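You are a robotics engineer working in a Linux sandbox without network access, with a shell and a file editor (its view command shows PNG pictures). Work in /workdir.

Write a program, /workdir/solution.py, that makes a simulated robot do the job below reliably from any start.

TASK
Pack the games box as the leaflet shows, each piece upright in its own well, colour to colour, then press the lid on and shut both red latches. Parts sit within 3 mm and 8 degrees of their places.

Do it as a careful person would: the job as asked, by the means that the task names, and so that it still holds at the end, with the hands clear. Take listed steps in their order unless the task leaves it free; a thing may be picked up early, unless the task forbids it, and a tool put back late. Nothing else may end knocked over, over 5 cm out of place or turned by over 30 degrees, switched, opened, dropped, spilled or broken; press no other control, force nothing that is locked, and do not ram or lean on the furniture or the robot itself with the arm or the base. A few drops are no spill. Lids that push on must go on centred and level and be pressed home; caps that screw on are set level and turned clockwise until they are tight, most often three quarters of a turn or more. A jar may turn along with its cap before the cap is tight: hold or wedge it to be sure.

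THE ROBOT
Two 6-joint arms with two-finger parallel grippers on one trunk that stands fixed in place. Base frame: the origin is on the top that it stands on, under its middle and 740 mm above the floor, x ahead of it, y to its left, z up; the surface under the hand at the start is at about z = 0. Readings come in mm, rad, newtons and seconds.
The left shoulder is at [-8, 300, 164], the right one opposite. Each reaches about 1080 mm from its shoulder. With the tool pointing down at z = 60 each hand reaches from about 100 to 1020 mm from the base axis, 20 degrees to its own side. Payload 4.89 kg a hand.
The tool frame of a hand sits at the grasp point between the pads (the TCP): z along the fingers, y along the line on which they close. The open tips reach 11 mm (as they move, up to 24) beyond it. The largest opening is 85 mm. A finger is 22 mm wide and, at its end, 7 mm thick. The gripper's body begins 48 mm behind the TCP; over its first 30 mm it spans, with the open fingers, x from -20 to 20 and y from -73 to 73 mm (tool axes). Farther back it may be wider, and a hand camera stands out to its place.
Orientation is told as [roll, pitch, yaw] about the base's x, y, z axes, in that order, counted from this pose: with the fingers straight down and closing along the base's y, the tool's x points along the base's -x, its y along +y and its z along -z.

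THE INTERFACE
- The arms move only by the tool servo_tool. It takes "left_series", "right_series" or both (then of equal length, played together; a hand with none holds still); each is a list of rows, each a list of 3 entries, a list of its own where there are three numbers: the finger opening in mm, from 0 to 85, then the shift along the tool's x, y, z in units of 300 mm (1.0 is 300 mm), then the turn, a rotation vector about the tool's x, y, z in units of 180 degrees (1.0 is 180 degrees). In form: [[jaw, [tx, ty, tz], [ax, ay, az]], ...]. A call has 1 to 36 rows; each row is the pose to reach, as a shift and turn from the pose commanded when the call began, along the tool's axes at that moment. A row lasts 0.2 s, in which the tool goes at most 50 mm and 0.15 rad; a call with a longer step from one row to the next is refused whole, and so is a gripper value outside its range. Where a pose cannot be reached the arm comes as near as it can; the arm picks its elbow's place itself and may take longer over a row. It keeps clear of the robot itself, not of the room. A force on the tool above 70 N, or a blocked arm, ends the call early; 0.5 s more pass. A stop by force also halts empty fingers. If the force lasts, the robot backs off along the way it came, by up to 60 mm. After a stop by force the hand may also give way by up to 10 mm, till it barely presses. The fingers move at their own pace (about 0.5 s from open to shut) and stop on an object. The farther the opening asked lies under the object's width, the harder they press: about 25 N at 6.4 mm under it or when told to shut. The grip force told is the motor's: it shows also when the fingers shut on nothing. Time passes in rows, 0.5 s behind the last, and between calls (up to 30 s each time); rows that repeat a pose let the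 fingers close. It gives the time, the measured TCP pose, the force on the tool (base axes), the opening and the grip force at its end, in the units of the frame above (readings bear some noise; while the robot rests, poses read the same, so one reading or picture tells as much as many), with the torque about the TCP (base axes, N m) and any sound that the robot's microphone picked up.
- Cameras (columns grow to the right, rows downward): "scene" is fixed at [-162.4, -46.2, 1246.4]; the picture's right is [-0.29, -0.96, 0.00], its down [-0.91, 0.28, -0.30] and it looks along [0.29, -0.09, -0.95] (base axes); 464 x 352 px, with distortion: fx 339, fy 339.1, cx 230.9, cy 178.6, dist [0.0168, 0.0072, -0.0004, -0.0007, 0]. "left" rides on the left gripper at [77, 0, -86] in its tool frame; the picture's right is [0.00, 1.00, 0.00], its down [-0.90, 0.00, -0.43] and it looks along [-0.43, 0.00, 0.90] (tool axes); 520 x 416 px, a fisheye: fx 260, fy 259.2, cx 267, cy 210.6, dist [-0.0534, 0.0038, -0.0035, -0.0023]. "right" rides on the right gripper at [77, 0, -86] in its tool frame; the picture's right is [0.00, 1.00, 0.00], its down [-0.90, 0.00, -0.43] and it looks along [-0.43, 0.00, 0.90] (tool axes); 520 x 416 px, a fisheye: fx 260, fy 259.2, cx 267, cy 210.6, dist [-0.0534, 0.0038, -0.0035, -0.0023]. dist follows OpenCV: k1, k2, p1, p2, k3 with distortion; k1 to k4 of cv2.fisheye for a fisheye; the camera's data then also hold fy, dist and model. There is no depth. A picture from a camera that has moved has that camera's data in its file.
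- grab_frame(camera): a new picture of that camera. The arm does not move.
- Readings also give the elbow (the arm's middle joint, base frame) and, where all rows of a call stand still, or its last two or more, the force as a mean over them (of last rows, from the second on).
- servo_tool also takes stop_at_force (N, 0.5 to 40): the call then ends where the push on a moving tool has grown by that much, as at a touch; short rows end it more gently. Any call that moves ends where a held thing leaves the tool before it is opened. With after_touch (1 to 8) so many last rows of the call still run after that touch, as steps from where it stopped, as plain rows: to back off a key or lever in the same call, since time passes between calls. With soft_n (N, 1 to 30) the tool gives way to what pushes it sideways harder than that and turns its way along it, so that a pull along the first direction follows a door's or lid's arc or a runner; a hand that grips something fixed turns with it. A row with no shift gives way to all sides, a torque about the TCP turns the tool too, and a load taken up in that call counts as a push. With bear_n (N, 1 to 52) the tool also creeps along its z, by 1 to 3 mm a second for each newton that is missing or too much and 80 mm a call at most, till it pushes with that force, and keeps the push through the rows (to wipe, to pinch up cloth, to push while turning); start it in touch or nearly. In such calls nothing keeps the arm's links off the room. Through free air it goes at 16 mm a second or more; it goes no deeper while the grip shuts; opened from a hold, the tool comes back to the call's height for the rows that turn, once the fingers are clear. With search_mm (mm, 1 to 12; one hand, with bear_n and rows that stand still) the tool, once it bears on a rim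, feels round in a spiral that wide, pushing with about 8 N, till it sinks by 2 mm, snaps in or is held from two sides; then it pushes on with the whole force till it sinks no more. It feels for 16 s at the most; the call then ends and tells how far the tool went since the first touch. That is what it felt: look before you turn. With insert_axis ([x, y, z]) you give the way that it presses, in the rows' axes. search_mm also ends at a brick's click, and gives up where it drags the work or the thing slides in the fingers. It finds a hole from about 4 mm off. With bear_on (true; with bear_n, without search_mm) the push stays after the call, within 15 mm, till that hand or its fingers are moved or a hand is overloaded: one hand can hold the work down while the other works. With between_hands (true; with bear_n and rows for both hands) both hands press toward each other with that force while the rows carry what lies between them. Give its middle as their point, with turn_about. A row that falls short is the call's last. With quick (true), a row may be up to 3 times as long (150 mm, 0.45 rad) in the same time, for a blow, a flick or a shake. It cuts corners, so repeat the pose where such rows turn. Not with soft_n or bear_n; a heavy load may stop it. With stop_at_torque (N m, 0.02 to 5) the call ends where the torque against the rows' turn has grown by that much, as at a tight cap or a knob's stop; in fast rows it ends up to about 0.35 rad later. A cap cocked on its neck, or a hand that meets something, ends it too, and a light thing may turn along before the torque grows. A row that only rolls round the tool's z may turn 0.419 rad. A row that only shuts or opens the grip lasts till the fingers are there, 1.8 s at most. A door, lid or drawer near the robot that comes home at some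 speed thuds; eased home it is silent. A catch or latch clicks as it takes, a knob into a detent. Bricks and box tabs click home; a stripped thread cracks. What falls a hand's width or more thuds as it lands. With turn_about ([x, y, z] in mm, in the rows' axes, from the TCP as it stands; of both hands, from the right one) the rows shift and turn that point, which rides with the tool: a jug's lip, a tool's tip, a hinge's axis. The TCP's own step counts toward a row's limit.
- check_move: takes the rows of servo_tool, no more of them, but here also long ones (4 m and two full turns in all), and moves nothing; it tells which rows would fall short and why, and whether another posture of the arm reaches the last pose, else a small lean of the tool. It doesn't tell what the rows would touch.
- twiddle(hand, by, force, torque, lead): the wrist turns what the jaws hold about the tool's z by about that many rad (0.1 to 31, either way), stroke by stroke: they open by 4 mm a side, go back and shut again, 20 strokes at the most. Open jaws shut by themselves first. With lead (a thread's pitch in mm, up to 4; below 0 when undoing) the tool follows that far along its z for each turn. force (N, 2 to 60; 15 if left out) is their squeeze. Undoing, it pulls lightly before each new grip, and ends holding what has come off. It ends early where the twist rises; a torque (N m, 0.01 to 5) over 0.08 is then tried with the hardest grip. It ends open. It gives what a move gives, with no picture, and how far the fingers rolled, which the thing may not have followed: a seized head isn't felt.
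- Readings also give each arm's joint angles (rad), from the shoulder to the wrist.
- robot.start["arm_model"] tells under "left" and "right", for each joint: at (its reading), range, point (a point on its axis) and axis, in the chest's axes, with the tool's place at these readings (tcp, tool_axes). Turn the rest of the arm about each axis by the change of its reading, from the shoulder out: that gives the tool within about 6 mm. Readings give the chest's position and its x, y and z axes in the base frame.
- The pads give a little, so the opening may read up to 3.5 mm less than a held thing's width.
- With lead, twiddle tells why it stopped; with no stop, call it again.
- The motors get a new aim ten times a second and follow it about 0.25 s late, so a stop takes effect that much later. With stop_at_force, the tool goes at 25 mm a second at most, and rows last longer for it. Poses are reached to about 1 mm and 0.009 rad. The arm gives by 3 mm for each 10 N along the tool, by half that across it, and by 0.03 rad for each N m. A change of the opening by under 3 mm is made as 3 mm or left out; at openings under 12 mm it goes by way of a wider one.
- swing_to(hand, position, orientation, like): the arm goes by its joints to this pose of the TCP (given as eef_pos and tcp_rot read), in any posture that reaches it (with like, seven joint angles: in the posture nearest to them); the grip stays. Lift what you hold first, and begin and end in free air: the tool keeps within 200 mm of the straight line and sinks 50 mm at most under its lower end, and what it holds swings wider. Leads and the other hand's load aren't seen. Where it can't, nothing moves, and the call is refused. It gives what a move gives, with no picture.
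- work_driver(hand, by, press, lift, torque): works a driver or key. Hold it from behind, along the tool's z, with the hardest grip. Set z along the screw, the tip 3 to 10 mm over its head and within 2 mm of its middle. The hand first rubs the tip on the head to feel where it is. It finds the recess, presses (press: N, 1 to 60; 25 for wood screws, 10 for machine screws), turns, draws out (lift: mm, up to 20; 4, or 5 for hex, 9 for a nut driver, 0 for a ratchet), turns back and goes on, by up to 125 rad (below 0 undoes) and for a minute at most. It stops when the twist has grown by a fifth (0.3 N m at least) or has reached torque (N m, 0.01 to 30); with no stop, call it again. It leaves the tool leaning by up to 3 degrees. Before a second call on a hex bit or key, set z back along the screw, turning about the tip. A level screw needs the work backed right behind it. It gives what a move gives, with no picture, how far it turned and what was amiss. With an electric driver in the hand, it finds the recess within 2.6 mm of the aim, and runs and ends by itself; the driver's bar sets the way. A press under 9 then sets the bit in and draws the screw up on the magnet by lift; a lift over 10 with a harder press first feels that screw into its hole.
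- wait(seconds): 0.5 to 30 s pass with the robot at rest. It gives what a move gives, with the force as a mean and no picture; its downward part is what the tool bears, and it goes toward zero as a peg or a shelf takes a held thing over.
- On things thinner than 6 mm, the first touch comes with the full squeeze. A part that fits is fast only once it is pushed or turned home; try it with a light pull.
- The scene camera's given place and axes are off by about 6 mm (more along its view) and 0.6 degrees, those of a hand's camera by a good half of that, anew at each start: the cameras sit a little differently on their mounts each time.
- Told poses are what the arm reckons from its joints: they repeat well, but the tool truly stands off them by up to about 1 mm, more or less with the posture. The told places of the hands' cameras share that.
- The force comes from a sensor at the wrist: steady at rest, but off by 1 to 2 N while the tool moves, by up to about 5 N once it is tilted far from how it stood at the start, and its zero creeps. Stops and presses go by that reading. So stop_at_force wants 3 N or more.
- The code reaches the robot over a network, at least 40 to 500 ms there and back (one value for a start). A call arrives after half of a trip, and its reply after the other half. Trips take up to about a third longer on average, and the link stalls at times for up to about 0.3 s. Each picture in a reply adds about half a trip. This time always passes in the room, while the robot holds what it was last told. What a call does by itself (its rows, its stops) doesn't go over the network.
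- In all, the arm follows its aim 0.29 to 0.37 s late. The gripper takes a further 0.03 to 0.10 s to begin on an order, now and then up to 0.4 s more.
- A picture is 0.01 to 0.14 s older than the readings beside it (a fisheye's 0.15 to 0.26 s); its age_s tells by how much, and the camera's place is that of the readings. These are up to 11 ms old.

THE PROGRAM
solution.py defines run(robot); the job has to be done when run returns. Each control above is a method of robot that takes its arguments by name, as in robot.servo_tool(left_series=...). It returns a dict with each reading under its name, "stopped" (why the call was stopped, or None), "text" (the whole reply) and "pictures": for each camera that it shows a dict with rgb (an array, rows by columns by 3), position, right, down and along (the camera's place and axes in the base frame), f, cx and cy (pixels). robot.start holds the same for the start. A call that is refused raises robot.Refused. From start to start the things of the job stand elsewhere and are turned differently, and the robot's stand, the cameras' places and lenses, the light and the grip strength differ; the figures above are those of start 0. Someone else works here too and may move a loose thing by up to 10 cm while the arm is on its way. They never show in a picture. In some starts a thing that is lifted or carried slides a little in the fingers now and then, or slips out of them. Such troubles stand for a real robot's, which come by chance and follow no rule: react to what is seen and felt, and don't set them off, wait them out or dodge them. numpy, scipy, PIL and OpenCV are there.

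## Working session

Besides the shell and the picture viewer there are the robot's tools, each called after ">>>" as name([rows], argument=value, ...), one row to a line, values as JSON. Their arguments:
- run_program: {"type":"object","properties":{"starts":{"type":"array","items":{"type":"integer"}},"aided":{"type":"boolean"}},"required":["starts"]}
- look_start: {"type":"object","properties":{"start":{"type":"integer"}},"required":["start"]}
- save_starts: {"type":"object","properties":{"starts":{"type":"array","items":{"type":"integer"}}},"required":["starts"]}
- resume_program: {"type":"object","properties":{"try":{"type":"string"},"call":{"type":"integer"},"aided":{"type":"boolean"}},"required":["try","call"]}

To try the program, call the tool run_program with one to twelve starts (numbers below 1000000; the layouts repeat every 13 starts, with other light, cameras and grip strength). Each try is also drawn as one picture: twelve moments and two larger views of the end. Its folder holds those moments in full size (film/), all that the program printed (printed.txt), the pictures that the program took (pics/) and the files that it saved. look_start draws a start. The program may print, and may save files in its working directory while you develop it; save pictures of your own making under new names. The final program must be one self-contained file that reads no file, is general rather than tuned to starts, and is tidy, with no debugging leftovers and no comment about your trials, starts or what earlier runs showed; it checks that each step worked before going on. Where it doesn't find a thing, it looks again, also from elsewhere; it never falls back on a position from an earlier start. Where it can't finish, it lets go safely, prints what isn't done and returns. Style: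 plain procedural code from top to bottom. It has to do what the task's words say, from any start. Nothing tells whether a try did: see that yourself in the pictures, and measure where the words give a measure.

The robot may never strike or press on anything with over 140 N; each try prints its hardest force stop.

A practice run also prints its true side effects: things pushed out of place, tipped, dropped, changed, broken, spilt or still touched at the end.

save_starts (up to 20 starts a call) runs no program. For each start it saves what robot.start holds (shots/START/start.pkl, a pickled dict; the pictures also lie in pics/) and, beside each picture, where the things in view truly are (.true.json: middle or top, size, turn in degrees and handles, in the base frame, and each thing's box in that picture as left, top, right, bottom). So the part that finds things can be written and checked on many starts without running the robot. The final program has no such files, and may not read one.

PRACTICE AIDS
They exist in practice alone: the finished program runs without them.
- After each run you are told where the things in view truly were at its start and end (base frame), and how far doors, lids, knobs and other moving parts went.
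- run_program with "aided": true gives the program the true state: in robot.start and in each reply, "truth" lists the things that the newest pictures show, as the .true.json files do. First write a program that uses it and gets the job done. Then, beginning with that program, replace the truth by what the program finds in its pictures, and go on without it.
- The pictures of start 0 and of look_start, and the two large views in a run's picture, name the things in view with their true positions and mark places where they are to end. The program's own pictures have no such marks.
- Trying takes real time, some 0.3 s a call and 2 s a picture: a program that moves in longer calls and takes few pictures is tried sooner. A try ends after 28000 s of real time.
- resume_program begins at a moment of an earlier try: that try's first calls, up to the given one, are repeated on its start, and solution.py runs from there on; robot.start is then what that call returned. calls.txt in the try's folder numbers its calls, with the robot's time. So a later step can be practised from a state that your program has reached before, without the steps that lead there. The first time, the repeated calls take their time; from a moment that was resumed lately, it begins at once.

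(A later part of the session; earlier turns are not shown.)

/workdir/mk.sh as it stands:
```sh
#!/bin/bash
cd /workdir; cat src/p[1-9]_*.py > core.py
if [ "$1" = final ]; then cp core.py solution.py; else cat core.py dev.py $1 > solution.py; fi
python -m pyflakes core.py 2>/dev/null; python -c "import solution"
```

```bash
cd /workdir && cat src/p4* src/p5*
```

```text
# ---------------------------------------------------------------- clearance and routes

def tip_reach(opening):
    """How far the finger tips stand beyond the grasp point."""
    return np.sqrt(57.15 ** 2 - (opening / 2 - 5.4) ** 2) - 32.5


def hand_balls(opening):
    """Balls [x, y, z, radius] in the tool frame that cover fingers, body and camera."""
    tip, inner = tip_reach(opening), opening / 2
    balls = [[0, 0, -105, 42], [0, 0, -145, 42], [0, 0, -190, 42], [55, 0, -120, 25]]
    for s in (-1, 1):
        balls += [[x, s * (inner + 4), tip - back, 4] for x in (-7, 7) for back in (4, 12, 20, 28)]
        balls += [[x, s * (inner + out), tip - back, radius] for x in (-6, 6)
                  for out, back, radius in ((7, 35, 7), (13, 46, 11), (22, 52, 9))]
        balls += [[0, s * 18, -70, 22], [0, s * 50, -68, 16], [0, s * 50, -88, 19], [82, s * 10, -102, 22]]
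    return np.array(balls, float)


def arm_directions(hand, wrists):
    """Heading of the arm's plane for these wrist places, and the unit vectors out and inward."""
    offset = wrists[..., :2] - BASE[hand]
    swing = np.arcsin(np.minimum(ARM_OFFSET / np.linalg.norm(offset, axis=-1), 1))
    heading = np.arctan2(offset[..., 1], offset[..., 0]) + SIDE[hand] * swing
    c, s, zero = np.cos(heading), np.sin(heading), np.zeros_like(heading)
    return np.degrees(heading), np.stack([c, s, zero], -1), SIDE[hand] * np.stack([s, -c, zero], -1)


def robot_feet():
    """The arms' bases and the camera mast between them."""
    bracket = solid(flat_frame(0, 0, 0, 0), [-12, 0, 80], [68, 22, 36], 10)
    return [*(post(*base, 92, 0, 125) for base in BASE.values()), post(0, 0, 46, 0, 45), post(-10, 0, 28, 0, 500), bracket]


def fixed_solids(hand):
    """The robot's fixed parts, the other arm where it is parked, and what lies beyond the table."""
    other = OTHER[hand]
    outward = about_z(SIDE[other] * PARK_HEADING)
    shoulder = BASE[other] - SIDE[other] * ARM_OFFSET * outward[:2, 1]
    elbow = BASE[other] - 75 * outward[:2, 0]
    return [*robot_feet(), post(*BASE[other], 76, 0, 235), post(*shoulder, 75, 100, 680),
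            post(*(shoulder + elbow - BASE[other]), 65, 300, 680), post(*elbow, 80, 480, 680),
            solid(flat_frame(FAR_BOUND, 0, 0, 0), [100, 0, 500], [100, 1500, 600])]


def margins(hand, poses, opening, solids, load=None):
    """For each pose, the mm to spare towards the ends of the arm's reach, the robot itself and the solids."""
    poses = np.atleast_2d(poses)
    axes = tool_axes(poses)
    tips, palms, wrists = (poses[:, :3] - back * axes[:, :, 2] for back in (0, HAND_LENGTH / 2, HAND_LENGTH))
    _, out, inward = arm_directions(hand, wrists)
    link = SIDE[hand] * np.cross(inward, axes[:, :, 2])
    link /= np.linalg.norm(link, axis=1, keepdims=True)
    joint = wrists - WRIST_LINK * link
    arm = np.stack([wrists, joint, joint - 50 * link, joint - 125 * inward, joint - 175 * inward], 1)
    balls = hand_balls(opening) if load is None else np.vstack([hand_balls(opening), load])
    points = tips[:, None] + np.einsum("nij,kj->nki", axes, balls[:, :3])

    shoulder = np.append(BASE[hand], SHOULDER_HEIGHT)
    span = np.linalg.norm(joint - ARM_OFFSET * inward - shoulder, axis=1)
    roll = np.degrees(np.arccos(np.clip(-(axes[:, :, 0] * link).sum(1), -1, 1)))
    barred = [np.linalg.norm(np.c_[tips - pose[:3], 2 * wrap(poses[:, 3:] - pose[3:])], axis=1) - 30
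              for pose in state["barred"][hand]]
    reach = np.min([815 - span, span - 152, np.linalg.norm(wrists[:, :2] - BASE[hand], axis=1) - 160,
                    5 * (172 - roll), *barred], axis=0)

    def from_shoulder(places, upper_arm):
        away = places - shoulder
        ahead, across = (away * out[:, None]).sum(2), (away * inward[:, None]).sum(2)
        above = away[..., 2].clip(max=0 if upper_arm else None)
        return np.sqrt(ahead ** 2 + above ** 2 + (across - across.clip(0, ARM_OFFSET + 4 + 16 * upper_arm)) ** 2)

    bodies = [from_shoulder(np.stack([tips, palms, joint, arm[:, 3]], 1), False) - [116, 176, 154, 154],
              from_shoulder(points, True) - 64 - balls[:, 3],
              *(np.linalg.norm(np.stack([tips, palms], 1)[..., :2] - base, axis=2) - [131, 145] for base in BASE.values()),
              np.linalg.norm(np.stack([palms, wrists], 1)[..., :2] - MAST, axis=2) - [105, 90]]

    solids = solids + fixed_solids(hand)
    rooms = [distance_to(solids, points) - balls[:, 3], distance_to(solids, arm) - 52, arm[..., 2] - 60,
             (points[..., 2] - balls[:, 3])[:, balls[:, 2] < -50]]
    return np.array([reach, np.hstack(bodies).min(1) + state["daring"], np.hstack(rooms).min(1)])


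def clearance(hand, poses, opening, solids, load=None):
    return margins(hand, poses, opening, solids, load).min(0)


def unwound(hand, poses):
    """The same poses, with the yaw that the wrist reaches without passing its stop."""
    poses = np.array(poses, float)
    heading = arm_directions(hand, poses[..., :3] - HAND_LENGTH * tool_axes(poses)[..., 2])[0]
    poses[..., 3] = heading + wrap(poses[..., 3] - heading)
    return poses


def in_steps(corners, step, turn=7.5):
    """Poses along the straight lines through the corners, in steps no longer than given."""
    poses = []
    for a, b in zip(corners[:-1], corners[1:]):
        count = int(np.ceil(max(np.linalg.norm((b - a)[:3]) / step, np.linalg.norm((b - a)[3:]) / turn, 1)))
        poses += [a + (b - a) * k / count for k in range(1, count + 1)]
    return np.array(poses)


def routes(hand, start, goal, heights):
    """Ways up, across and down again: straight, or round the arm's base at various distances."""
    ends = np.array([start[:2], goal[:2]]) - BASE[hand]
    radii, angles = np.hypot(*ends.T), np.arctan2(ends[:, 1], ends[:, 0])
    count = int(np.ceil(max(np.hypot(np.ptp(radii), radii.max() * np.ptp(angles)) / 36,
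                            np.linalg.norm((goal - start)[3:]) / 7.4, 1)))
    t = np.linspace(0, 1, count + 1)
    low, high = sorted([start[2], goal[2]])
    levels = {max(height, end) for height in heights for end in (low, high)}
    for height in sorted(levels, key=lambda level: abs(level - high)):
        for bulge in (None, 0, 40, -60, 90, -150):
            across = start + t[:, None] * (goal - start)
            across[:, 2] = height
            if bulge is not None:
                radius = np.interp(t, [0, 1], radii) + bulge * np.sin(np.pi * t)
                angle = np.interp(t, [0, 1], angles)
                across[:, :2] = BASE[hand] + radius[:, None] * np.c_[np.cos(angle), np.sin(angle)]
            across = across[int(abs(height - start[2]) < 8):len(across) - (abs(height - goal[2]) < 8)]
            yield in_steps([start, *across, goal], 44)


def best_route(hand, start, goal, opening, solids, load=None, heights=(115, 150, 210, 290, PARK_HEIGHT), keep=18):
    """The first route that is as clear as can be asked for, else the clearest; and its room to the solids."""
    ends = unwound(hand, [start, goal])
    at_ends = margins(hand, ends, opening, solids, load)[:, None]
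    best = (-np.inf,)
    for route in routes(hand, *ends, heights):
        poses = in_steps([ends[0], *route], 20)
        room = margins(hand, poses, opening, solids, load)
        from_ends = np.linalg.norm(poses[:, None, :3] - ends[:, :3], axis=2)
        wanted = np.minimum((at_ends + 0.06 * from_ends).min(2) - 2, [[6], [10], [keep]])
        best = max(best, ((room - wanted).min(), route, room[2].min()), key=lambda option: option[0])
        if best[0] >= 0:
            break
    return best[1:]

# ---------------------------------------------------------------- moving

def measured_frame(hand):
    reading = state["reading"]
    axes = Rotation.from_euler("xyz", reading[hand + "_tcp_rot"]).as_matrix() * [-1, 1, -1]
    return reading[hand + "_eef_pos"] + state["bias"][hand], axes


def measured_pose(hand):
    return unwound(hand, pose_of(measured_frame(hand)))


def measured_width(hand):
    return state["reading"][hand + "_width"]


def measured_force(hand):
    return np.array(state["reading"][hand + "_wrist_force"], float)


def rows_for(hand, poses):
    place, axes = measured_frame(hand)
    shifts = (poses[:, :3] - place) @ axes / 300
    turns = Rotation.from_matrix(axes.T @ tool_axes(poses)).as_rotvec() / np.pi
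    return [[state["jaw"][hand], shift.tolist(), turn.tolist()] for shift, turn in zip(shifts, turns)]


def note_fall():
    """The held thing has left the fingers; it has to be looked for from here on."""
    name, frame = state["held"], frame_of(state["held"])
    state["things"][name] = flat_frame(*frame[0][:2], min(frame[0][2], 0 if name in PIECES else 58), yaw_of(frame))
    state["upset"].add(name)
    state["held"] = None
    raise Setback(f"the {name} slipped out of the fingers")


def play(robot, hand, poses, checked=True, **options):
    """Run through the poses, one a row. Returns why the robot stopped early, or None."""
    poses = np.atleast_2d(poses)
    while len(poses):
        too_far = np.abs(poses[:36, 3:] - poses[0, 3:]).sum(1) > 165
        count = np.argmax(too_far) if too_far.any() else 36
        series = {hand + "_series": rows_for(hand, poses[:count])}
        short = checked and re.search(r"fall short: row (\d+)", robot.check_move(**series)["text"])
        if short:
            state["barred"][hand].append(poses[int(short[1]) - 1])
            raise OutOfReach(f"the {hand} arm cannot go that way")
        state["reading"] = robot.servo_tool(**series, **options)
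        stopped = state["reading"]["stopped"]
        if state["held"] and ("left the tool" in (stopped or "") or measured_width(hand) < 6):
            note_fall()
        if stopped:
            return stopped
        poses = poses[count:]
    return None


def slide(robot, hand, goal, step=30, **options):
    """Go straight to a pose nearby."""
    start = measured_pose(hand)
    goal = np.array(goal, float)
    goal[3] = start[3] + wrap(goal[3] - start[3])
    return play(robot, hand, in_steps([start, goal], step), **options)


def settle(robot, hand, goal, tolerance=0.35, tries=4):
    """Creep up on a pose: the joints stick a little, so one move seldom lands exactly."""
    for _ in range(tries):
        miss = measured_pose(hand) - goal
        if np.hypot(miss[0], miss[1]) < tolerance and abs(miss[2]) < 1 and abs(wrap(miss[3])) < 0.6:
            return
        slide(robot, hand, goal, checked=False)


def set_jaw(robot, hand, opening):
    state["jaw"][hand] = float(opening)
    still = [state["jaw"][hand], [0, 0, 0], [0, 0, 0]]
    state["reading"] = robot.servo_tool(**{hand + "_series": [still, still]})


def travel(robot, hand, goal, opening=None, **route_options):
    """Go to a pose by a clear route, with what the hand carries."""
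    if opening is not None:
        state["jaw"][hand] = float(opening)
    width = max(state["jaw"][hand], measured_width(hand))
    start, solids, load = measured_pose(hand), obstacles(), carried_balls()
    route, room = best_route(hand, start, goal, width, solids, load, **route_options)
    if room < min(margins(hand, start, width, solids, load)[2, 0], 0) - 6:
        raise Setback("no clear route")
    stopped = play(robot, hand, np.vstack([route, route[-1]]))
    if stopped or np.linalg.norm(measured_pose(hand)[:3] - goal[:3]) > 6:
        raise Setback(f"the {hand} hand did not arrive: {stopped}")


def sweep_pose(hand, heading):
    """The drawn-in pose of an arm that points this far to its own side."""
    place = about_z(SIDE[hand] * heading) @ [PARK_RADIUS, -SIDE[hand] * ARM_OFFSET, 0]
    return hand_pose(*(place[:2] + BASE[hand]), PARK_HEIGHT, SIDE[hand] * heading)


def use_hand(robot, hand):
    """Only one arm is over the table at a time; the other waits behind its base."""
    if state["hand"] == hand:
        return
    other = OTHER[hand]
    heading = max(SIDE[other] * arm_directions(other, measured_pose(other)[:3])[0], READY_HEADING)
    travel(robot, other, sweep_pose(other, heading))
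    sweeps = {other: (heading, PARK_HEADING)}
    if state["hand"] is not None:
        sweeps[hand] = (PARK_HEADING, READY_HEADING)
    series = {name + "_series": rows_for(name, np.array([sweep_pose(name, h) for h in np.linspace(*ends, 28)]))
              for name, ends in sweeps.items()}
    state["reading"] = robot.servo_tool(**series)
    state["hand"] = hand
    if state["reading"]["stopped"]:
        raise Setback("the arms could not change places")
```

```bash
cd /workdir && cat src/p6*
```

```text
# ---------------------------------------------------------------- looking about

def viewpoints(hand, place, height, yaws, aside=0, back=0):
    """The clear poses, for these yaws, from which the camera looks down on a place."""
    poses = np.array([hand_pose(*(place + about_z(yaw) @ [0.25 * height - back, aside, 0])[:2], height, yaw) for yaw in yaws])
    return poses[clearance(hand, poses, 70, obstacles()) > 10]


def hand_for(name):
    """The hand that reaches farthest round a thing."""
    yaws = np.arange(0, 360, 30)
    return max(SIDE, key=lambda hand: len(viewpoints(hand, frame_of(name)[0], 135, yaws)) + 2 * (hand == state["hand"]))


def look_over(robot, hand, name):
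    """Look at the whole of the box, or of what is in or on it, with its length across the picture."""
    yaw = yaw_of(frame_of(name))
    poses = np.vstack([viewpoints(hand, frame_of(name)[0], 180, yaws) for yaws in ([yaw - 90, yaw + 90], [yaw, yaw + 180])])
    if not len(poses):
        raise Setback(f"no clear view of the {name}")
    travel(robot, hand, min(poses[:2], key=lambda pose: abs(unwound(hand, pose)[3] - measured_pose(hand)[3])
                            + abs(wrap(pose[3] - yaw - 90, 180)) * 9), opening=max(state["jaw"][hand], 60))
    return look(robot, hand)


def survey_views(robot, hand):
    use_hand(robot, hand)
    for x, y, yaw in SURVEY[hand]:
        travel(robot, hand, hand_pose(x, y, SURVEY_HEIGHT, yaw, 15), heights=[SURVEY_HEIGHT])
        yield look(robot, hand)


def search(robot, name):
    """Look for a thing round its last known place, then all over the table."""
    hand, views = state["hand"], []
    if name in state["things"]:
        for pose in viewpoints(hand, frame_of(name)[0], 220, measured_pose(hand)[3] + np.array([0, 120, -120])):
            travel(robot, hand, pose, opening=70)
            views.append(look(robot, hand))
            if find(name, views):
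                return
    for hand in (hand, OTHER[hand]):
        use_hand(robot, hand)
        stops = np.array([hand_pose(x, y, 200, yaw, 10) for x, y in SEARCH_PLACES for yaw in (0, 90, -90, 180)])
        rooms = np.where(stops[:, 1] * SIDE[hand] < 200, clearance(hand, stops, state["jaw"][hand], obstacles()), 0)
        for choices, room in zip(stops.reshape(-1, 4, 6), rooms.reshape(-1, 4)):
            if room.max() > 15:
                travel(robot, hand, choices[np.argmax(room > 15)])
                views.append(look(robot, hand))
                if find(name, views[-2:]):
                    return
    raise Setback(f"the {name} is nowhere to be seen")


def examine(robot, name):
    """Find a thing that may have fallen or been moved, and learn from several sides how it lies."""
    search(robot, name)
    hand = hand_for(name)
    bring_in(robot, hand)
    middle, stands = middle_of(name, frame_of(name)), {}
    for height in (130, 100, 70) if name in PIECES else (190,):
        poses = viewpoints(hand, middle, height, np.arange(0, 360, 15), back=50)
        for pose in poses:
            if name not in PIECES or open_line(middle + [0, 0, 8], to_base(tool_frame(pose), CAMERA_PLACE), obstacles(name)):
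                stands[pose[3]] = unwound(hand, pose)
    stands = sorted(stands.values(), key=lambda pose: pose[3])
    if len(stands) < 2:
        raise Setback(f"no clear view of the {name}")
    views = []
    for index in np.unique((np.arange(0.5, 4) * len(stands) / 4).astype(int)):
        travel(robot, hand, stands[index], opening=70)
        views.append(look(robot, hand))
    if not find_fallen(name, views, within=45):
        raise Setback(f"it is not clear how the {name} lies")


def observe(robot, hand, name):
    """Get an exact frame of the insert, box or lid, wherever it now is. Returns the view."""
    for _ in range(3):
        bring_in(robot, hand)
        believed = frame_of(name)
        view = look_over(robot, hand, name)
        if not seen_again(view, name):
            search(robot, name)
        elif gap_between(believed, frame_of(name)) < 15:
            state["upset"].discard(name)
            return view
    raise Setback(f"the {name} could not be measured")


def bring_in(robot, hand):
    """Put a hand to work; the first time, learn how its camera sits from views of the insert."""
    use_hand(robot, hand)
    if hand in state["calibrated"]:
        return
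    insert = frame_of("insert")
    yaws = arm_directions(hand, insert[0])[0] + np.arange(-120, 121, 20)
    around = viewpoints(hand, insert[0], 135, yaws)
    if len(around) < 4:
        raise Setback(f"the {hand} hand cannot look at the insert")
    sides = [viewpoints(hand, insert[0], 135, [around[len(around) // 2][3]], aside) for aside in (-40, 40)]
    views = []
    for pose in np.vstack([around[0], *sides, around[-1]]):
        travel(robot, hand, pose, opening=70)
        views.append(look(robot, hand))
    mount, insert, support = mount_from(views, insert)
    if support < 0.55 or np.linalg.norm(mount[:3]) > 25:
        search(robot, "insert")
        raise Setback(f"the {hand} camera's views of the insert disagree")
    state["mount"][hand], state["things"]["insert"] = mount, insert
    state["calibrated"].add(hand)


# ---------------------------------------------------------------- taking and setting down

def alike_frames(name, frame):
    """The frames in which a thing fills the same place."""
    return [turned(frame, turn) for turn in range(0, 360, SYMMETRY.get(kind_of(name), 15))]


def width_across(name, axis):
    """How wide a thing is between fingers that close along one of its own axes."""
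    if axis == 2 or axis == 0 and name == "cards":
        return 2 * half_sizes(name)[axis]
    return GRIPS[kind_of(name)][0]


def width_in(name, grip):
    return width_across(name, np.abs(grip[1][1]).argmax())


def grips_from_above(name):
    """The ways to take a thing from its top: (pose, width, what speaks against it)."""
    _, tips, leeway = GRIPS[kind_of(name)]
    for turn in range(0, 360, 90 if name == "cards" else SYMMETRY.get(kind_of(name), 15)):
        frame = compose(frame_of(name), flat_frame(0, 0, 0, turn))
        by_ends = name == "cards" and turn % 180 > 0
        width = width_across(name, 0 if by_ends else 1)
        for offset in {(5 if by_ends else leeway) * share for share in (0, -0.4, 0.4, -1, 1)}:
            for lean in (0, 12, 22, 30, -12, -22) if name in PIECES else [0]:
                sine, cosine = np.sin(np.radians(lean)), np.cos(np.radians(lean))
                height = tips + tip_reach(width) * cosine + 11 * abs(sine)
                ahead = offset + (height - SIZES[kind_of(name)][2] + 6) * sine / cosine
                pose = pose_of(compose(frame, tool_frame(hand_pose(ahead, 0, height, 0, lean))))
                yield pose, width, 0.5 * abs(lean) + 6 * abs(offset) / max(leeway, 1) + 6 * by_ends


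def grips_on_fallen(name):
    """The ways to take a piece that is not on its foot: near one end, a pad's corner close to the table."""
    frame, half = frame_of(name), half_sizes(name)
    inverted = tilt_of(frame) > 135
    depth = min(GRIPS[kind_of(name)][0] / 2, half[1]) - 1.5
    for axis in np.nonzero(np.abs(frame[1][2]) < 0.3)[0]:
        width = width_across(name, axis)
        point = to_base(frame, [0, 0, half[2] if axis == 2 else 7 if inverted else 2 * half[2] - 7])
        for side in (1, -1):
            yaw = np.degrees(np.arctan2(-side * frame[1][0, axis], side * frame[1][1, axis]))
            for lean in (0, 12, -12, -22, -30, -38, -45, 45, 52, 60, 68):
                lying = lean - 90 * np.sign(lean) if inverted and abs(lean) > 20 else lean
                aside = -6 * np.clip(lying / 30, -1, 1)
                reach = (depth - (11 - abs(aside)) * abs(np.sin(np.radians(lying)))) / np.cos(np.radians(lying))
                pose = hand_pose(0, 0, 0, yaw, lean)
                pose[:3] = point - tool_axes(pose) @ [aside, 0, tip_reach(width) - min(reach, 11)]
                yield pose, width, 6 * (axis == 2) + 0.1 * abs(wrap(lean, 90))


def grips_on(name):
    """The ways to take a thing, as rows: pose, opening beforehand, and what speaks against it."""
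    fallen = name in PIECES and tilt_of(frame_of(name)) > 1
    return np.array([[*pose, width + spare, drawback + SPARE - spare] for spare in (SPARE, RELEASE)
                     for pose, width, drawback in (grips_on_fallen(name) if fallen else grips_from_above(name))]).reshape(-1, 8)


def room_above(hand, poses, opening, solids, load=None):
    """The room at each pose and on the way down to it."""
    return np.min([clearance(hand, shifted(poses, z=up), opening, solids, load) for up in (0, 20, HOVER)], axis=0)


def best_goal(hand, name, grip, goals):
    """Of the goals for a thing held so, the one with most room and the best view: (merit, goal)."""
    poses = np.array([pose_for(goal, grip) for goal in goals])
    possible = np.nonzero((np.abs(poses[:, 4] - 12) < 62) & (np.abs(poses[:, 5]) < 15))[0]
    if not len(possible):
        return -np.inf, goals[0]
    poses = poses[possible]
    load = moved_balls(grip, balls_of(name)) if name not in PIECES else None
    solids = obstacles(name) if name in PIECES else obstacles(name, "box", "insert", *state["packed"])
    room = room_above(hand, poses, width_in(name, grip) + RELEASE, solids, load)
    cameras = poses[:, :3] + tool_axes(poses) @ CAMERA_PLACE
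    merit = np.minimum(room, 7) - 0.02 * np.linalg.norm((cameras - frame_of("box")[0])[:, :2], axis=1)
    merit[room < 1.5] = -np.inf
    return merit.max(), goals[possible[merit.argmax()]]


def best_grip(name, goals):
    """The hand, pose and opening for taking a thing that leave most room, here and at one of its goals."""
    grips = grips_on(name)
    solids = [part for part in obstacles(name, *(["box"] if name == "lid" else []))
              if distance_to([part], frame_of(name)[0][None])[0] < 350]
    options = []
    for hand in SIDE:
        stretch = 0.04 * max(np.linalg.norm(frame_of(name)[0][:2] - BASE[hand]) - 600, 0)
        for opening in set(grips[:, 6]):
            poses, drawbacks = grips[grips[:, 6] == opening, :6], grips[grips[:, 6] == opening, 7]
            room = room_above(hand, poses, opening, solids)
            turns = np.abs(unwound(hand, poses)[:, 3] - measured_pose(hand)[3])
            merits = np.minimum(2 * room, 12 + room / 2).clip(max=18) - drawbacks - stretch
            merits -= 0.015 * turns if hand == state["hand"] else 7
            options += [(merit, hand, pose, opening) for merit, pose in zip(merits[room > 1.5], poses[room > 1.5])]
    best = (-np.inf,)
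    for merit, hand, pose, opening in sorted(options, key=lambda option: -option[0])[:400]:
        if merit + 6 < best[0]:
            break
        merit += best_goal(hand, name, relative(tool_frame(pose), frame_of(name)), goals)[0]
        if merit > best[0]:
            best = (merit, hand, pose, opening)
    return best[1:]


def plan_grip(name, goals):
    """The best grip; if there is none, the arm may come nearer to the robot's body, as far as the robot allows."""
    while not (plan := best_grip(name, goals)):
        if state["daring"] >= 30:
            raise Setback(f"no room to take the {name}")
        state["daring"] += 10
    return plan


def lower(robot, hand, pose, last, force=3.0):
    """Go down to a pose, exactly over it for the last mm and up to a touch. Returns the height left."""
    if not slide(robot, hand, shifted(pose, z=last), step=5, stop_at_force=force + 2):
        settle(robot, hand, shifted(pose, z=last))
        slide(robot, hand, shifted(pose, z=-3), step=1.2, stop_at_force=force)
    return measured_pose(hand)[2] - pose[2]


def rise(robot, hand, height):
    slide(robot, hand, shifted(measured_pose(hand), z=height), step=15, checked=False)


def holds(hand, name, grip):
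    return abs(measured_width(hand) - width_in(name, grip) + 0.5) < 3


def lift_out(robot, hand, height):
    """Raise the held thing; if it stands under or against a latch, draw it aside first."""
    pose, balls = measured_pose(hand), moved_balls(frame_of(state["held"]), balls_of(state["held"]))
    shifts = np.array([about_z(angle) @ [distance, 0, 0] for distance in (0, 5, 10, 15, 20) for angle in range(0, 360, 30)])
    rising = balls[:, :3] + shifts[:, None, None] + np.arange(0, 61, 10)[:, None, None] * [0, 0, 1]
    room = np.minimum((distance_to(obstacles() + robot_feet(), rising) - balls[:, 3]).min((1, 2)),
                      room_above(hand, pose + np.pad(shifts, ((0, 0), (0, 3))), measured_width(hand), obstacles()))
    shift = shifts[np.argmax(np.minimum(room, 3) - 0.1 * np.linalg.norm(shifts, axis=1))]
    if shift.any():
        slide(robot, hand, shifted(pose, *shift[:2], 0.7), step=4)
    rise(robot, hand, height)


def take(robot, name, goals):
    """Look at a thing from just above and shut the fingers on it. Returns the hand."""
    hover = 100 if name == "lid" else HOVER
    hand, pose, opening = plan_grip(name, goals)
    for _ in range(5):
        bring_in(robot, hand)
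        travel(robot, hand, shifted(pose, z=hover), opening)
        view = look(robot, hand)
        if name not in state["upset"] and not seen_again(view, name):
            state["upset"].add(name)
            raise Setback(f"the {name} is not to be seen in its place")
        for other in PIECES.keys() - {name, *state["packed"], *state["upset"]}:
            if gap_between(frame_of(other), frame_of(name)) < 150:
                seen_again(view, other)
        aimed_hand, aimed = hand, pose
        hand, pose, opening = plan_grip(name, goals)
        if hand == aimed_hand and np.linalg.norm([*(pose - aimed)[:3], *wrap(pose - aimed)[3:]]) < 12:
            break
    else:
        raise Setback(f"the {name} does not stay in one place")
    state["upset"].add(name)
    state["jaw"][hand] = float(opening)
    slide(robot, hand, shifted(pose, z=hover))
    if slide(robot, hand, pose, step=5, stop_at_force=5):
        if measured_pose(hand)[2] > pose[2] + 3:
            raise Setback(f"the fingers met something over the {name}")
        pose[2] = measured_pose(hand)[2] + 1
    settle(robot, hand, pose)
    if np.linalg.norm(measured_pose(hand)[:3] - pose[:3]) > 2.5:
        raise Setback(f"the fingers did not get round the {name}")
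    set_jaw(robot, hand, 0)
    place, axes = relative(measured_frame(hand), frame_of(name))[0], relative(tool_frame(pose), frame_of(name))[1]
    place[1] = -(half_sizes(name)[2] * axes[1, 2])
    if not holds(hand, name, (place, axes)):
        set_jaw(robot, hand, opening)
        raise Setback(f"the fingers missed the {name}")
    state.update(held=name, grip=(place, axes))
    if name in PIECES or frame_of("box")[0][2] + 3 > state["things"][name][0][2] or name not in state["origins"]:
        state["origins"][name] = state["things"][name]
    return hand


def release(robot, hand, frame, height=HOVER):
    """Let go of the thing, which now rests in this frame, and go up from it."""
    name = state["held"]
    set_jaw(robot, hand, width_in(name, state["grip"]) + RELEASE)
    state["things"][name], state["held"] = frame, None
    rise(robot, hand, height)


def set_down(robot, hand, goal):
    """Carry the held thing to a goal in the open, and leave it there."""
    pose = pose_for(goal, state["grip"])
    if gap_between(frame_of(state["held"]), goal) > 5 or np.abs(wrap(pose - measured_pose(hand))[3:]).max() > 3:
        travel(robot, hand, shifted(pose, z=30))
    lower(robot, hand, pose, 12)
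    release(robot, hand, goal)


def let_go(robot):
    """After a setback: put back what the hand still holds, and lift the hand clear."""
    hand = state["hand"]
    if hand is None:
        return
    state["reading"] = robot.wait(seconds=1)
    if state["held"]:
        set_down(robot, hand, state["origins"].get(state["held"]) or frame_of(state["held"]))
    rise(robot, hand, max(150 - measured_pose(hand)[2], 0))


def free_places(name):
    """A few places on the table, well within reach, with most room around them."""
    places = np.mgrid[180:520:20, -360:380:20, 0:1].reshape(3, -1).T.astype(float)
    room = distance_to(obstacles(name) + robot_feet(), places + [0, 0, 20])
    merit = np.minimum(room, 130) - 0.05 * np.linalg.norm(places - frame_of(name)[0], axis=1)
    chosen = []
    for place in places[room > 45][np.argsort(-merit[room > 45])]:
        if len(chosen) < 3 and all(np.linalg.norm(place - other) > 70 for other in chosen):
            chosen.append(place)
    return chosen


def stand_up(robot, name):
    """Bring a piece that may have fallen back onto its foot, a quarter turn at a time."""
    for _ in range(5):
        examine(robot, name)
        if tilt_of(frame_of(name)) < 1:
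            return
        choices = [[frame for place in free_places(name) for frame in resting_frames(name, place, tilt, 30)]
                   for tilt in (0, 90, 180)]
        goals = next((goals for goals in choices if best_grip(name, goals)), sum(choices, []))
        hand = take(robot, name, goals)
        lift_out(robot, hand, 20)
        set_down(robot, hand, best_goal(hand, name, state["grip"], goals)[1])
    raise Setback(f"the {name} does not stay on its foot")
```

```bash
cd /workdir && cat src/p7*; cat vt.py res.sh ed.py
```

```text
# ---------------------------------------------------------------- the job

def find_everything(robot):
    views = []
    for hand in ("left", "right"):
        own = list(survey_views(robot, hand))
        state["table"][hand] = table_colour(own)
        views += own
    for name in ("leaflet", "ball", "lid", "box", "insert", "cards", *list(PIECES)[:-1]):
        find(name, views)
    for name in ("leaflet", "lid", "box", "insert", *PIECES):
        if name not in state["things"]:
            search(robot, name)


def grip_seen(robot, hand):
    """Look whether the held thing has slid in the fingers, and correct the grip. Returns the view."""
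    view, name, tool = look(robot, hand), state["held"], measured_frame(hand)
    if not holds(hand, name, state["grip"]):
        raise Setback(f"the {name} is no longer held properly")
    if name not in PIECES:
        fits = [fit([view], name, frame_of(name), (15, 2, 10, 1, 20, 2), tool[1], reaches) for reaches in ((5, 3, 2), (16, 10, 5, 3, 2))]
        frame, support, _ = max(fits, key=lambda result: result[1])
        if support > 0.5:
            state["grip"] = relative(tool, frame)
    return view


def pack_insert(robot):
    if "insert" in state["upset"]:
        examine(robot, "insert")
    hand = hand_for("insert")
    bring_in(robot, hand)
    view = observe(robot, hand, "box")
    if label_end(view) > 0:
        state["things"]["box"] = turned(frame_of("box"), 180)
    goal = compose(frame_of("box"), flat_frame(0, 0, BOX_FLOOR, 0))
    hand = take(robot, "insert", [goal])
    lift_out(robot, hand, 30)
    travel(robot, hand, shifted(pose_for(goal, state["grip"]), z=75))
    grip_seen(robot, hand)
    pose = pose_for(goal, state["grip"])
    slide(robot, hand, shifted(pose, z=70))
    if lower(robot, hand, pose, 12, force=4) > 3:
        raise Setback("the insert does not go down into the box")
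    release(robot, hand, goal)
    view = observe(robot, hand, "insert")
    if not seen_again(view, "box") or gap_between(frame_of("box"), frame_of("insert")) > 3:
        raise Setback("the insert is not in the middle of the box")
    state["box_under_insert"] = relative(frame_of("insert"), frame_of("box"))


def sits_in_well(view, name):
    frame, support, _ = fit([view], name, well_frame(name), (6, 6, 0, 0, 0, 0), reaches=(3, 2))
    return support > 0.4 and gap_between(frame, well_frame(name)) < 2.5


def note_packed(name):
    state["packed"].append(name)
    state["upset"].discard(name)


def note_astray(name):
    state["things"][name] = well_frame(name)
    state["packed"].remove(name)
    state["upset"].add(name)


def pack_piece(robot, name):
    if name in state["upset"]:
        stand_up(robot, name)
        if gap_between(frame_of(name), well_frame(name)) < 2.5 and frame_of(name)[0][2] < well_frame(name)[0][2] + 3:
            note_packed(name)
            return
    hand = take(robot, name, alike_frames(name, well_frame(name)))
    lift_out(robot, hand, 20)
    turn = relative(well_frame(name), best_goal(hand, name, state["grip"], alike_frames(name, well_frame(name)))[1])
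    travel(robot, hand, shifted(pose_for(compose(well_frame(name), turn), state["grip"]), z=HOVER + 10))
    view = grip_seen(robot, hand)
    if not seen_again(view, "insert"):
        raise Setback("the insert is not to be seen")
    state["things"]["box"] = compose(frame_of("insert"), state["box_under_insert"])
    pose = pose_for(compose(well_frame(name), turn), state["grip"])
    slide(robot, hand, shifted(pose, z=HOVER))
    height = lower(robot, hand, pose, WELL_DEPTH + 3)
    if height > 1.5:
        slide(robot, hand, shifted(pose, z=-1), step=1.2, stop_at_force=6)
        height = measured_pose(hand)[2] - pose[2]
    if height > 1.5:
        state["reading"] = robot.servo_tool(**{hand + "_series": [[0, [0, 0, 0], [0, 0, 0]]] * 3}, bear_n=6, search_mm=4,
                                            insert_axis=(measured_frame(hand)[1].T @ [0, 0, -1]).tolist())
        height = measured_pose(hand)[2] - pose[2]
    if height > 7:
        raise Setback(f"the {name} does not go into its well")
    release(robot, hand, well_frame(name), HOVER + 10)
    note_packed(name)
    view = look(robot, hand)
    if not (seen_again(view, "insert") and sits_in_well(view, name)):
        note_astray(name)
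        raise Setback(f"the {name} does not stand in its well")


def pack_pieces(robot):
    for name in PIECES:
        attempt(robot, pack_piece, name)


def check_contents(robot):
    """Look over the packed insert with each camera, and pack again whatever is not in its well."""
    views = [observe(robot, hand, "insert") for hand in (OTHER[state["hand"]], state["hand"])]
    state["things"]["box"] = compose(frame_of("insert"), state["box_under_insert"])
    for name in PIECES:
        if name in state["packed"] and not any(sits_in_well(view, name) for view in views):
            note_astray(name)
    astray = [name for name in PIECES if name not in state["packed"]]
    for name in astray:
        attempt(robot, pack_piece, name)
    if astray:
        raise Setback("not in place at the last look: " + ", ".join(astray))


def put_lid_on(robot):
    seat = flat_frame(0, 0, LID_SEAT, 0)
    if "lid" in state["upset"]:
        examine(robot, "lid")
    if frame_of("lid")[0][2] < 3:
        observe(robot, plan_grip("lid", alike_frames("lid", compose(frame_of("box"), seat)))[0], "box")
    goals = alike_frames("lid", compose(frame_of("box"), seat))
    hand = take(robot, "lid", goals)
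    lift_out(robot, hand, 15)
    goal = best_goal(hand, "lid", state["grip"], goals)[1]
    travel(robot, hand, shifted(pose_for(goal, state["grip"]), z=25), heights=(0, 130, 160, 210), keep=7)
    grip_seen(robot, hand)
    pose = pose_for(goal, state["grip"])
    if lower(robot, hand, pose, 20, force=6) > 4:
        raise Setback("the lid does not go down onto the box")
    release(robot, hand, goal, 30)
    state["origins"]["lid"] = None
    state["upset"].discard("lid")


def roomiest(hand, place, yaw):
    """The better of the two opposite poses for pressing on the covered box with shut fingers."""
    poses = np.array([hand_pose(*place, yaw + turn) for turn in (0, 180)])
    room = room_above(hand, poses, 0, obstacles("lid", "box", "insert", *PIECES))
    return poses[np.argmax(np.minimum(room, 20) - 0.01 * np.abs(unwound(hand, poses)[:, 3] - measured_pose(hand)[3]))]


def press_lid(robot):
    hand, lid = state["hand"], frame_of("lid")
    pose = roomiest(hand, to_base(lid, [0, 0, STRAP_HEIGHT + tip_reach(0)]), yaw_of(lid))
    travel(robot, hand, shifted(pose, z=20), opening=0, heights=[0, 150])
    slide(robot, hand, shifted(pose, z=-12), step=1.5, stop_at_force=22)
    height = measured_pose(hand)[2] - pose[2]
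    rise(robot, hand, 40)
    if height > 1.5:
        raise Setback("the lid is not home")
    state["box_home"] = frame_of("box")


def latch_stroke(box, end, aside, yaw):
    """The poses in which a finger's edge scoops a latch up and round, and pushes it home."""
    hinge = latch_frame(box, end, 0)
    return np.array([hand_pose(*to_base(hinge, [out + 11, aside, up + 24]), yaw_of(hinge) + yaw) for out, up in LATCH_PATH])


def plan_latch(box, end):
    """The best way to work one latch of a box that stands so: (room, hand, poses)."""
    solids = obstacles("box", "lid", "insert", *PIECES)
    options = []
    for hand in SIDE:
        for aside in (0, -20, 20):
            for yaw in (0, 180):
                poses = latch_stroke(box, end, aside, yaw)
                room = clearance(hand, np.vstack([shifted(poses[0], z=70), poses[::3]]), 20, solids).min()
                options.append((min(room, 12) - 0.1 * abs(aside) - 3 * (hand != state["hand"]), room, hand, poses))
    return max(options, key=lambda option: option[0])[1:]


def box_under_lid():
    return compose(frame_of("lid"), flat_frame(0, 0, -LID_SEAT, 0))


def drag_box(robot, shift):
    """Slide the covered box over the table by its lid's strap."""
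    lid = frame_of("lid")
    goal = (lid[0] + shift, lid[1])
    hand = take(robot, "lid", [goal])
    slide(robot, hand, shifted(measured_pose(hand), *shift), step=4, stop_at_force=15)
    release(robot, hand, frame_of("lid"))
    state["things"]["box"] = box_under_lid()


def make_room(robot, end):
    """Move the box by the least that lets a hand at a latch, and if possible at both."""
    box = frame_of("box")
    solids = obstacles("box", "lid", "insert", *PIECES) + robot_feet()
    shifts = [about_z(angle) @ [distance, 0, 0] for distance in range(10, 81, 10) for angle in range(0, 360, 45)]
    for ends in ((-1, 1), [end]):
        for shift in shifts:
            there = (box[0] + shift, box[1])
            balls = moved_balls(there, balls_of("box"))
            if (distance_to(solids, balls[:, :3]) > balls[:, 3]).all() and all(plan_latch(there, e)[0] > 7 for e in ends):
                drag_box(robot, shift)
                return
    raise Setback("there is no room at the latches")


def latch_angle(view, end):
    """How far a latch stands open, going by its hook if that shows over the lid."""
    shut = latch_frame(frame_of("box"), end, 0)
    frame, support, _ = fit([view], "hook", latch_frame(frame_of("box"), end, 5), (0, 1, 0, 0, 20, 0), shut[1])
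    return Rotation.from_matrix(shut[1].T @ frame[1]).as_rotvec(degrees=True)[1] if support > 0.7 else LATCH_OPEN


def raise_latch(robot, hand, poses):
    bring_in(robot, hand)
    travel(robot, hand, shifted(poses[0], z=70), opening=20)
    if slide(robot, hand, poses[0], step=5, stop_at_force=6):
        raise Setback("the fingers met something beside the latch")
    play(robot, hand, poses[1:], stop_at_force=8)
    slide(robot, hand, poses[-3])
    rise(robot, hand, 25)


def snap_latch(robot, end):
    """Bear on a raised latch's hook and roll it over its catch; a level push would only shove the box."""
    hand, hinge = state["hand"], latch_frame(frame_of("box"), end, 0)
    pose = roomiest(hand, to_base(hinge, [-0.5, 0, HOOK_HEIGHT + 5 + tip_reach(0)]), yaw_of(hinge))
    travel(robot, hand, shifted(pose, z=15), opening=0, heights=[0, 150])
    settle(robot, hand, pose)
    play(robot, hand, [shifted(pose, *(-inward * hinge[1][:, 0])) for inward in [0] * 6 + [1, 2, 3, 4, 5, 5.5, 5.5]], bear_n=8)
    rise(robot, hand, 30)


def shut_latches(robot):
    for _ in range(10):
        view = observe(robot, state["hand"], "lid")
        state["things"]["box"] = box_under_lid()
        unshut = [(angle, end) for end in (-1, 1) for angle in [latch_angle(view, end)] if angle > 3.5]
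        if not unshut:
            return
        angle, end = min(unshut)
        room, hand, poses = plan_latch(frame_of("box"), end)
        if angle < 14:
            snap_latch(robot, end)
        elif room < 4:
            make_room(robot, end)
        else:
            raise_latch(robot, hand, poses)
    raise Setback("a latch is still open")


def return_box(robot):
    """Slide the box back if it had to be moved for its latches."""
    for _ in range(3):
        shift = (state["box_home"][0] - frame_of("box")[0]) * [1, 1, 0]
        if np.linalg.norm(shift) < 20:
            return
        drag_box(robot, shift)
        shut_latches(robot)
    raise Setback("the box is not back in its place")


def attempt(robot, step, *details):
    """Do a step, with a few more goes if it meets a setback. Tells whether it worked."""
    goes, state["daring"] = GOES, 0
    while goes > 0:
        try:
            if goes < GOES or state["held"]:
                let_go(robot)
            step(robot, *details)
            return True
        except (Setback, robot.Refused) as trouble:
            print("Setback:", trouble)
            goes -= 0.25 if isinstance(trouble, OutOfReach) else 1
    return False


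def run(robot):
    state.update(reading=robot.start, hand=None, held=None, things={}, origins={}, packed=[], upset=set(),
                 table={}, calibrated=set(), jaw=dict.fromkeys(SIDE, 85.0), pictures=dict.fromkeys(SIDE, 0),
                 barred={hand: [] for hand in SIDE}, bias={hand: np.zeros(3) for hand in SIDE},
                 mount={hand: np.zeros(6) for hand in SIDE})
    steps = [("finding the things", find_everything), ("the insert", pack_insert), ("the pieces", pack_pieces),
             ("the check of the pieces", check_contents), ("the lid", put_lid_on), ("pressing the lid home", press_lid),
             ("the latches", shut_latches), ("sliding the box back", return_box)]
    while steps and attempt(robot, steps[0][1]):
        steps.pop(0)
    attempt(robot, let_go)
    if steps:
        print("Not done:", ", ".join([name for name in PIECES if name not in state["packed"]] + [step[0] for step in steps]))
    else:
        print("The box is packed, its lid is on and both latches are shut.")
import pickle,time,sys,glob
exec(''.join(open(f).read() for f in sorted(glob.glob('/workdir/src/p[1-9]_*.py'))))
from cam import sheet
np.set_printoptions(suppress=True,precision=2,linewidth=200)
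def fresh():
    state.clear(); state.update(hand='right', held=None, things={}, packed=[], table={}, calibrated=set(),barred={h:[] for h in SIDE},upset=set(),daring=0,origins={},jaw=dict.fromkeys(SIDE, 85.0), pictures=dict.fromkeys(SIDE, 0),bias={hand: np.zeros(3) for hand in SIDE}, mount={hand: np.zeros(6) for hand in SIDE})
def mkview(sh):
    pic=sh['pic']; b=hand_balls(sh['width']); b[:,:3]=to_base((sh['p'],sh['R']),b[:,:3])
    return dict(pic,rgb=pic['rgb'].astype(np.float32),axes=np.array([pic['right'],pic['down'],pic['along']]),hand=sh['hand'],balls=b,tag=sh['tag'],truth=sh['truth'],tool=(sh['p'],sh['R']))
def load(S):
    fresh(); V=[mkview(s) for s in S]
    for h in SIDE:
        vs=[v for v in V if v['hand']==h and v['tag']=='survey'] or [v for v in V if v['hand']==h]
        if vs: state['table'][h]=table_colour(vs)
    return V
def getlook(run,i):
    d=pickle.load(open(glob.glob(f'/workdir/runs/{run}*')[0]+'/look%03d.pkl'%i,'rb')); fresh(); state.update(d["state"])
    return dict(d['view'],rgb=d['view']['rgb'].astype(np.float32),tag=d['tag'],truth=d['truth'],calls=d['calls'])
def nlooks(run): return len(glob.glob(glob.glob(f'/workdir/runs/{run}*')[0]+'/look*.pkl'))
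def rgb(v,g=1.2): return np.clip(v['rgb']*g,0,255).astype(np.uint8)
def draw(view,name,frame,sc=3,edges=None,pad=14,im=None):
    if edges is None: edges=find_edges(view,name,frame,2)
    u=pixels(view,to_base(frame,edges[0]))
    big=cv2.resize(np.clip(view['rgb']*1.3,0,255).astype(np.uint8),None,fx=sc,fy=sc,interpolation=cv2.INTER_CUBIC)
    m=edge_misses(view,frame,edges)
    for p,w,e,pl in zip(u,edges[3],m,edges[2]):
        c=(0,255,0) if (w>.2 and abs(e)<.8) else ((255,255,0) if w>.2 else (255,0,255))
        cv2.circle(big,tuple(np.round(((p+.5)*sc-.5)*16).astype(int)),12 if sc>2 else 8,c,-1,cv2.LINE_AA,4)
    if not len(u): return big
    a=np.maximum((u.min(0)-pad)*sc,0).astype(int); b=((u.max(0)+pad)*sc).astype(int)
    return big[a[1]:b[1],a[0]:b[0]]
TN={'insert':'wooden insert','box':'games box','lid':'games box lid','leaflet':'games box leaflet','ball':'tennis ball','die':'die','tub':'counter tub','pawn':'pawn','shaker':'dice shaker','timer':'sand timer','cards':'card pack'}
#!/bin/bash
# res.sh RUN LOOK experiment.py : experiment defines go(robot)
cd /workdir; python - "$@" <<'P'
import sys,pickle,glob,base64,zlib
d=pickle.load(open(glob.glob(f'runs/{sys.argv[1]}*')[0]+'/look%03d.pkl'%int(sys.argv[2]),'rb'))
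print('call',d['calls'],d['tag'])
open('/tmp/res.py','w').write(open(sys.argv[3]).read()+'''
def _run(robot):
    import base64,zlib
    state.update(_pk.loads(zlib.decompress(base64.b64decode(%r)))); state['reading']=robot.start; _C[0]=%d
    go(robot)
'''%(base64.b64encode(zlib.compress(pickle.dumps(d['state']))),d['calls']))
P
./mk.sh /tmp/res.py
def sub(f,old,new,cnt=1):
    f='/workdir/src/'+{1:'p1_head',2:'p2_things',3:'p3_see',4:'p4_plan',5:'p5_move',6:'p6_hold',7:'p7_job'}[f]+'.py'
    s=open(f).read(); assert old in s,(f,old); open(f,'w').write(s.replace(old,new) if cnt==0 else s.replace(old,new,cnt))
def func(f,name,new):
    import re
    f='/workdir/src/'+{1:'p1_head',2:'p2_things',3:'p3_see',4:'p4_plan',5:'p5_move',6:'p6_hold',7:'p7_job'}[f]+'.py'
    s=open(f).read(); a=s.index('def %s('%name); m=re.search(r'\n\n\n(?=\S)',s[a:]); b=a+m.start() if m else len(s.rstrip('\n'))
    open(f,'w').write(s[:a]+new.strip('\n')+s[b:] if new.strip() else s[:a].rstrip('\n')+s[b:])
```

```bash
cd /workdir && ./mk.sh
```

```text
(no output)
```

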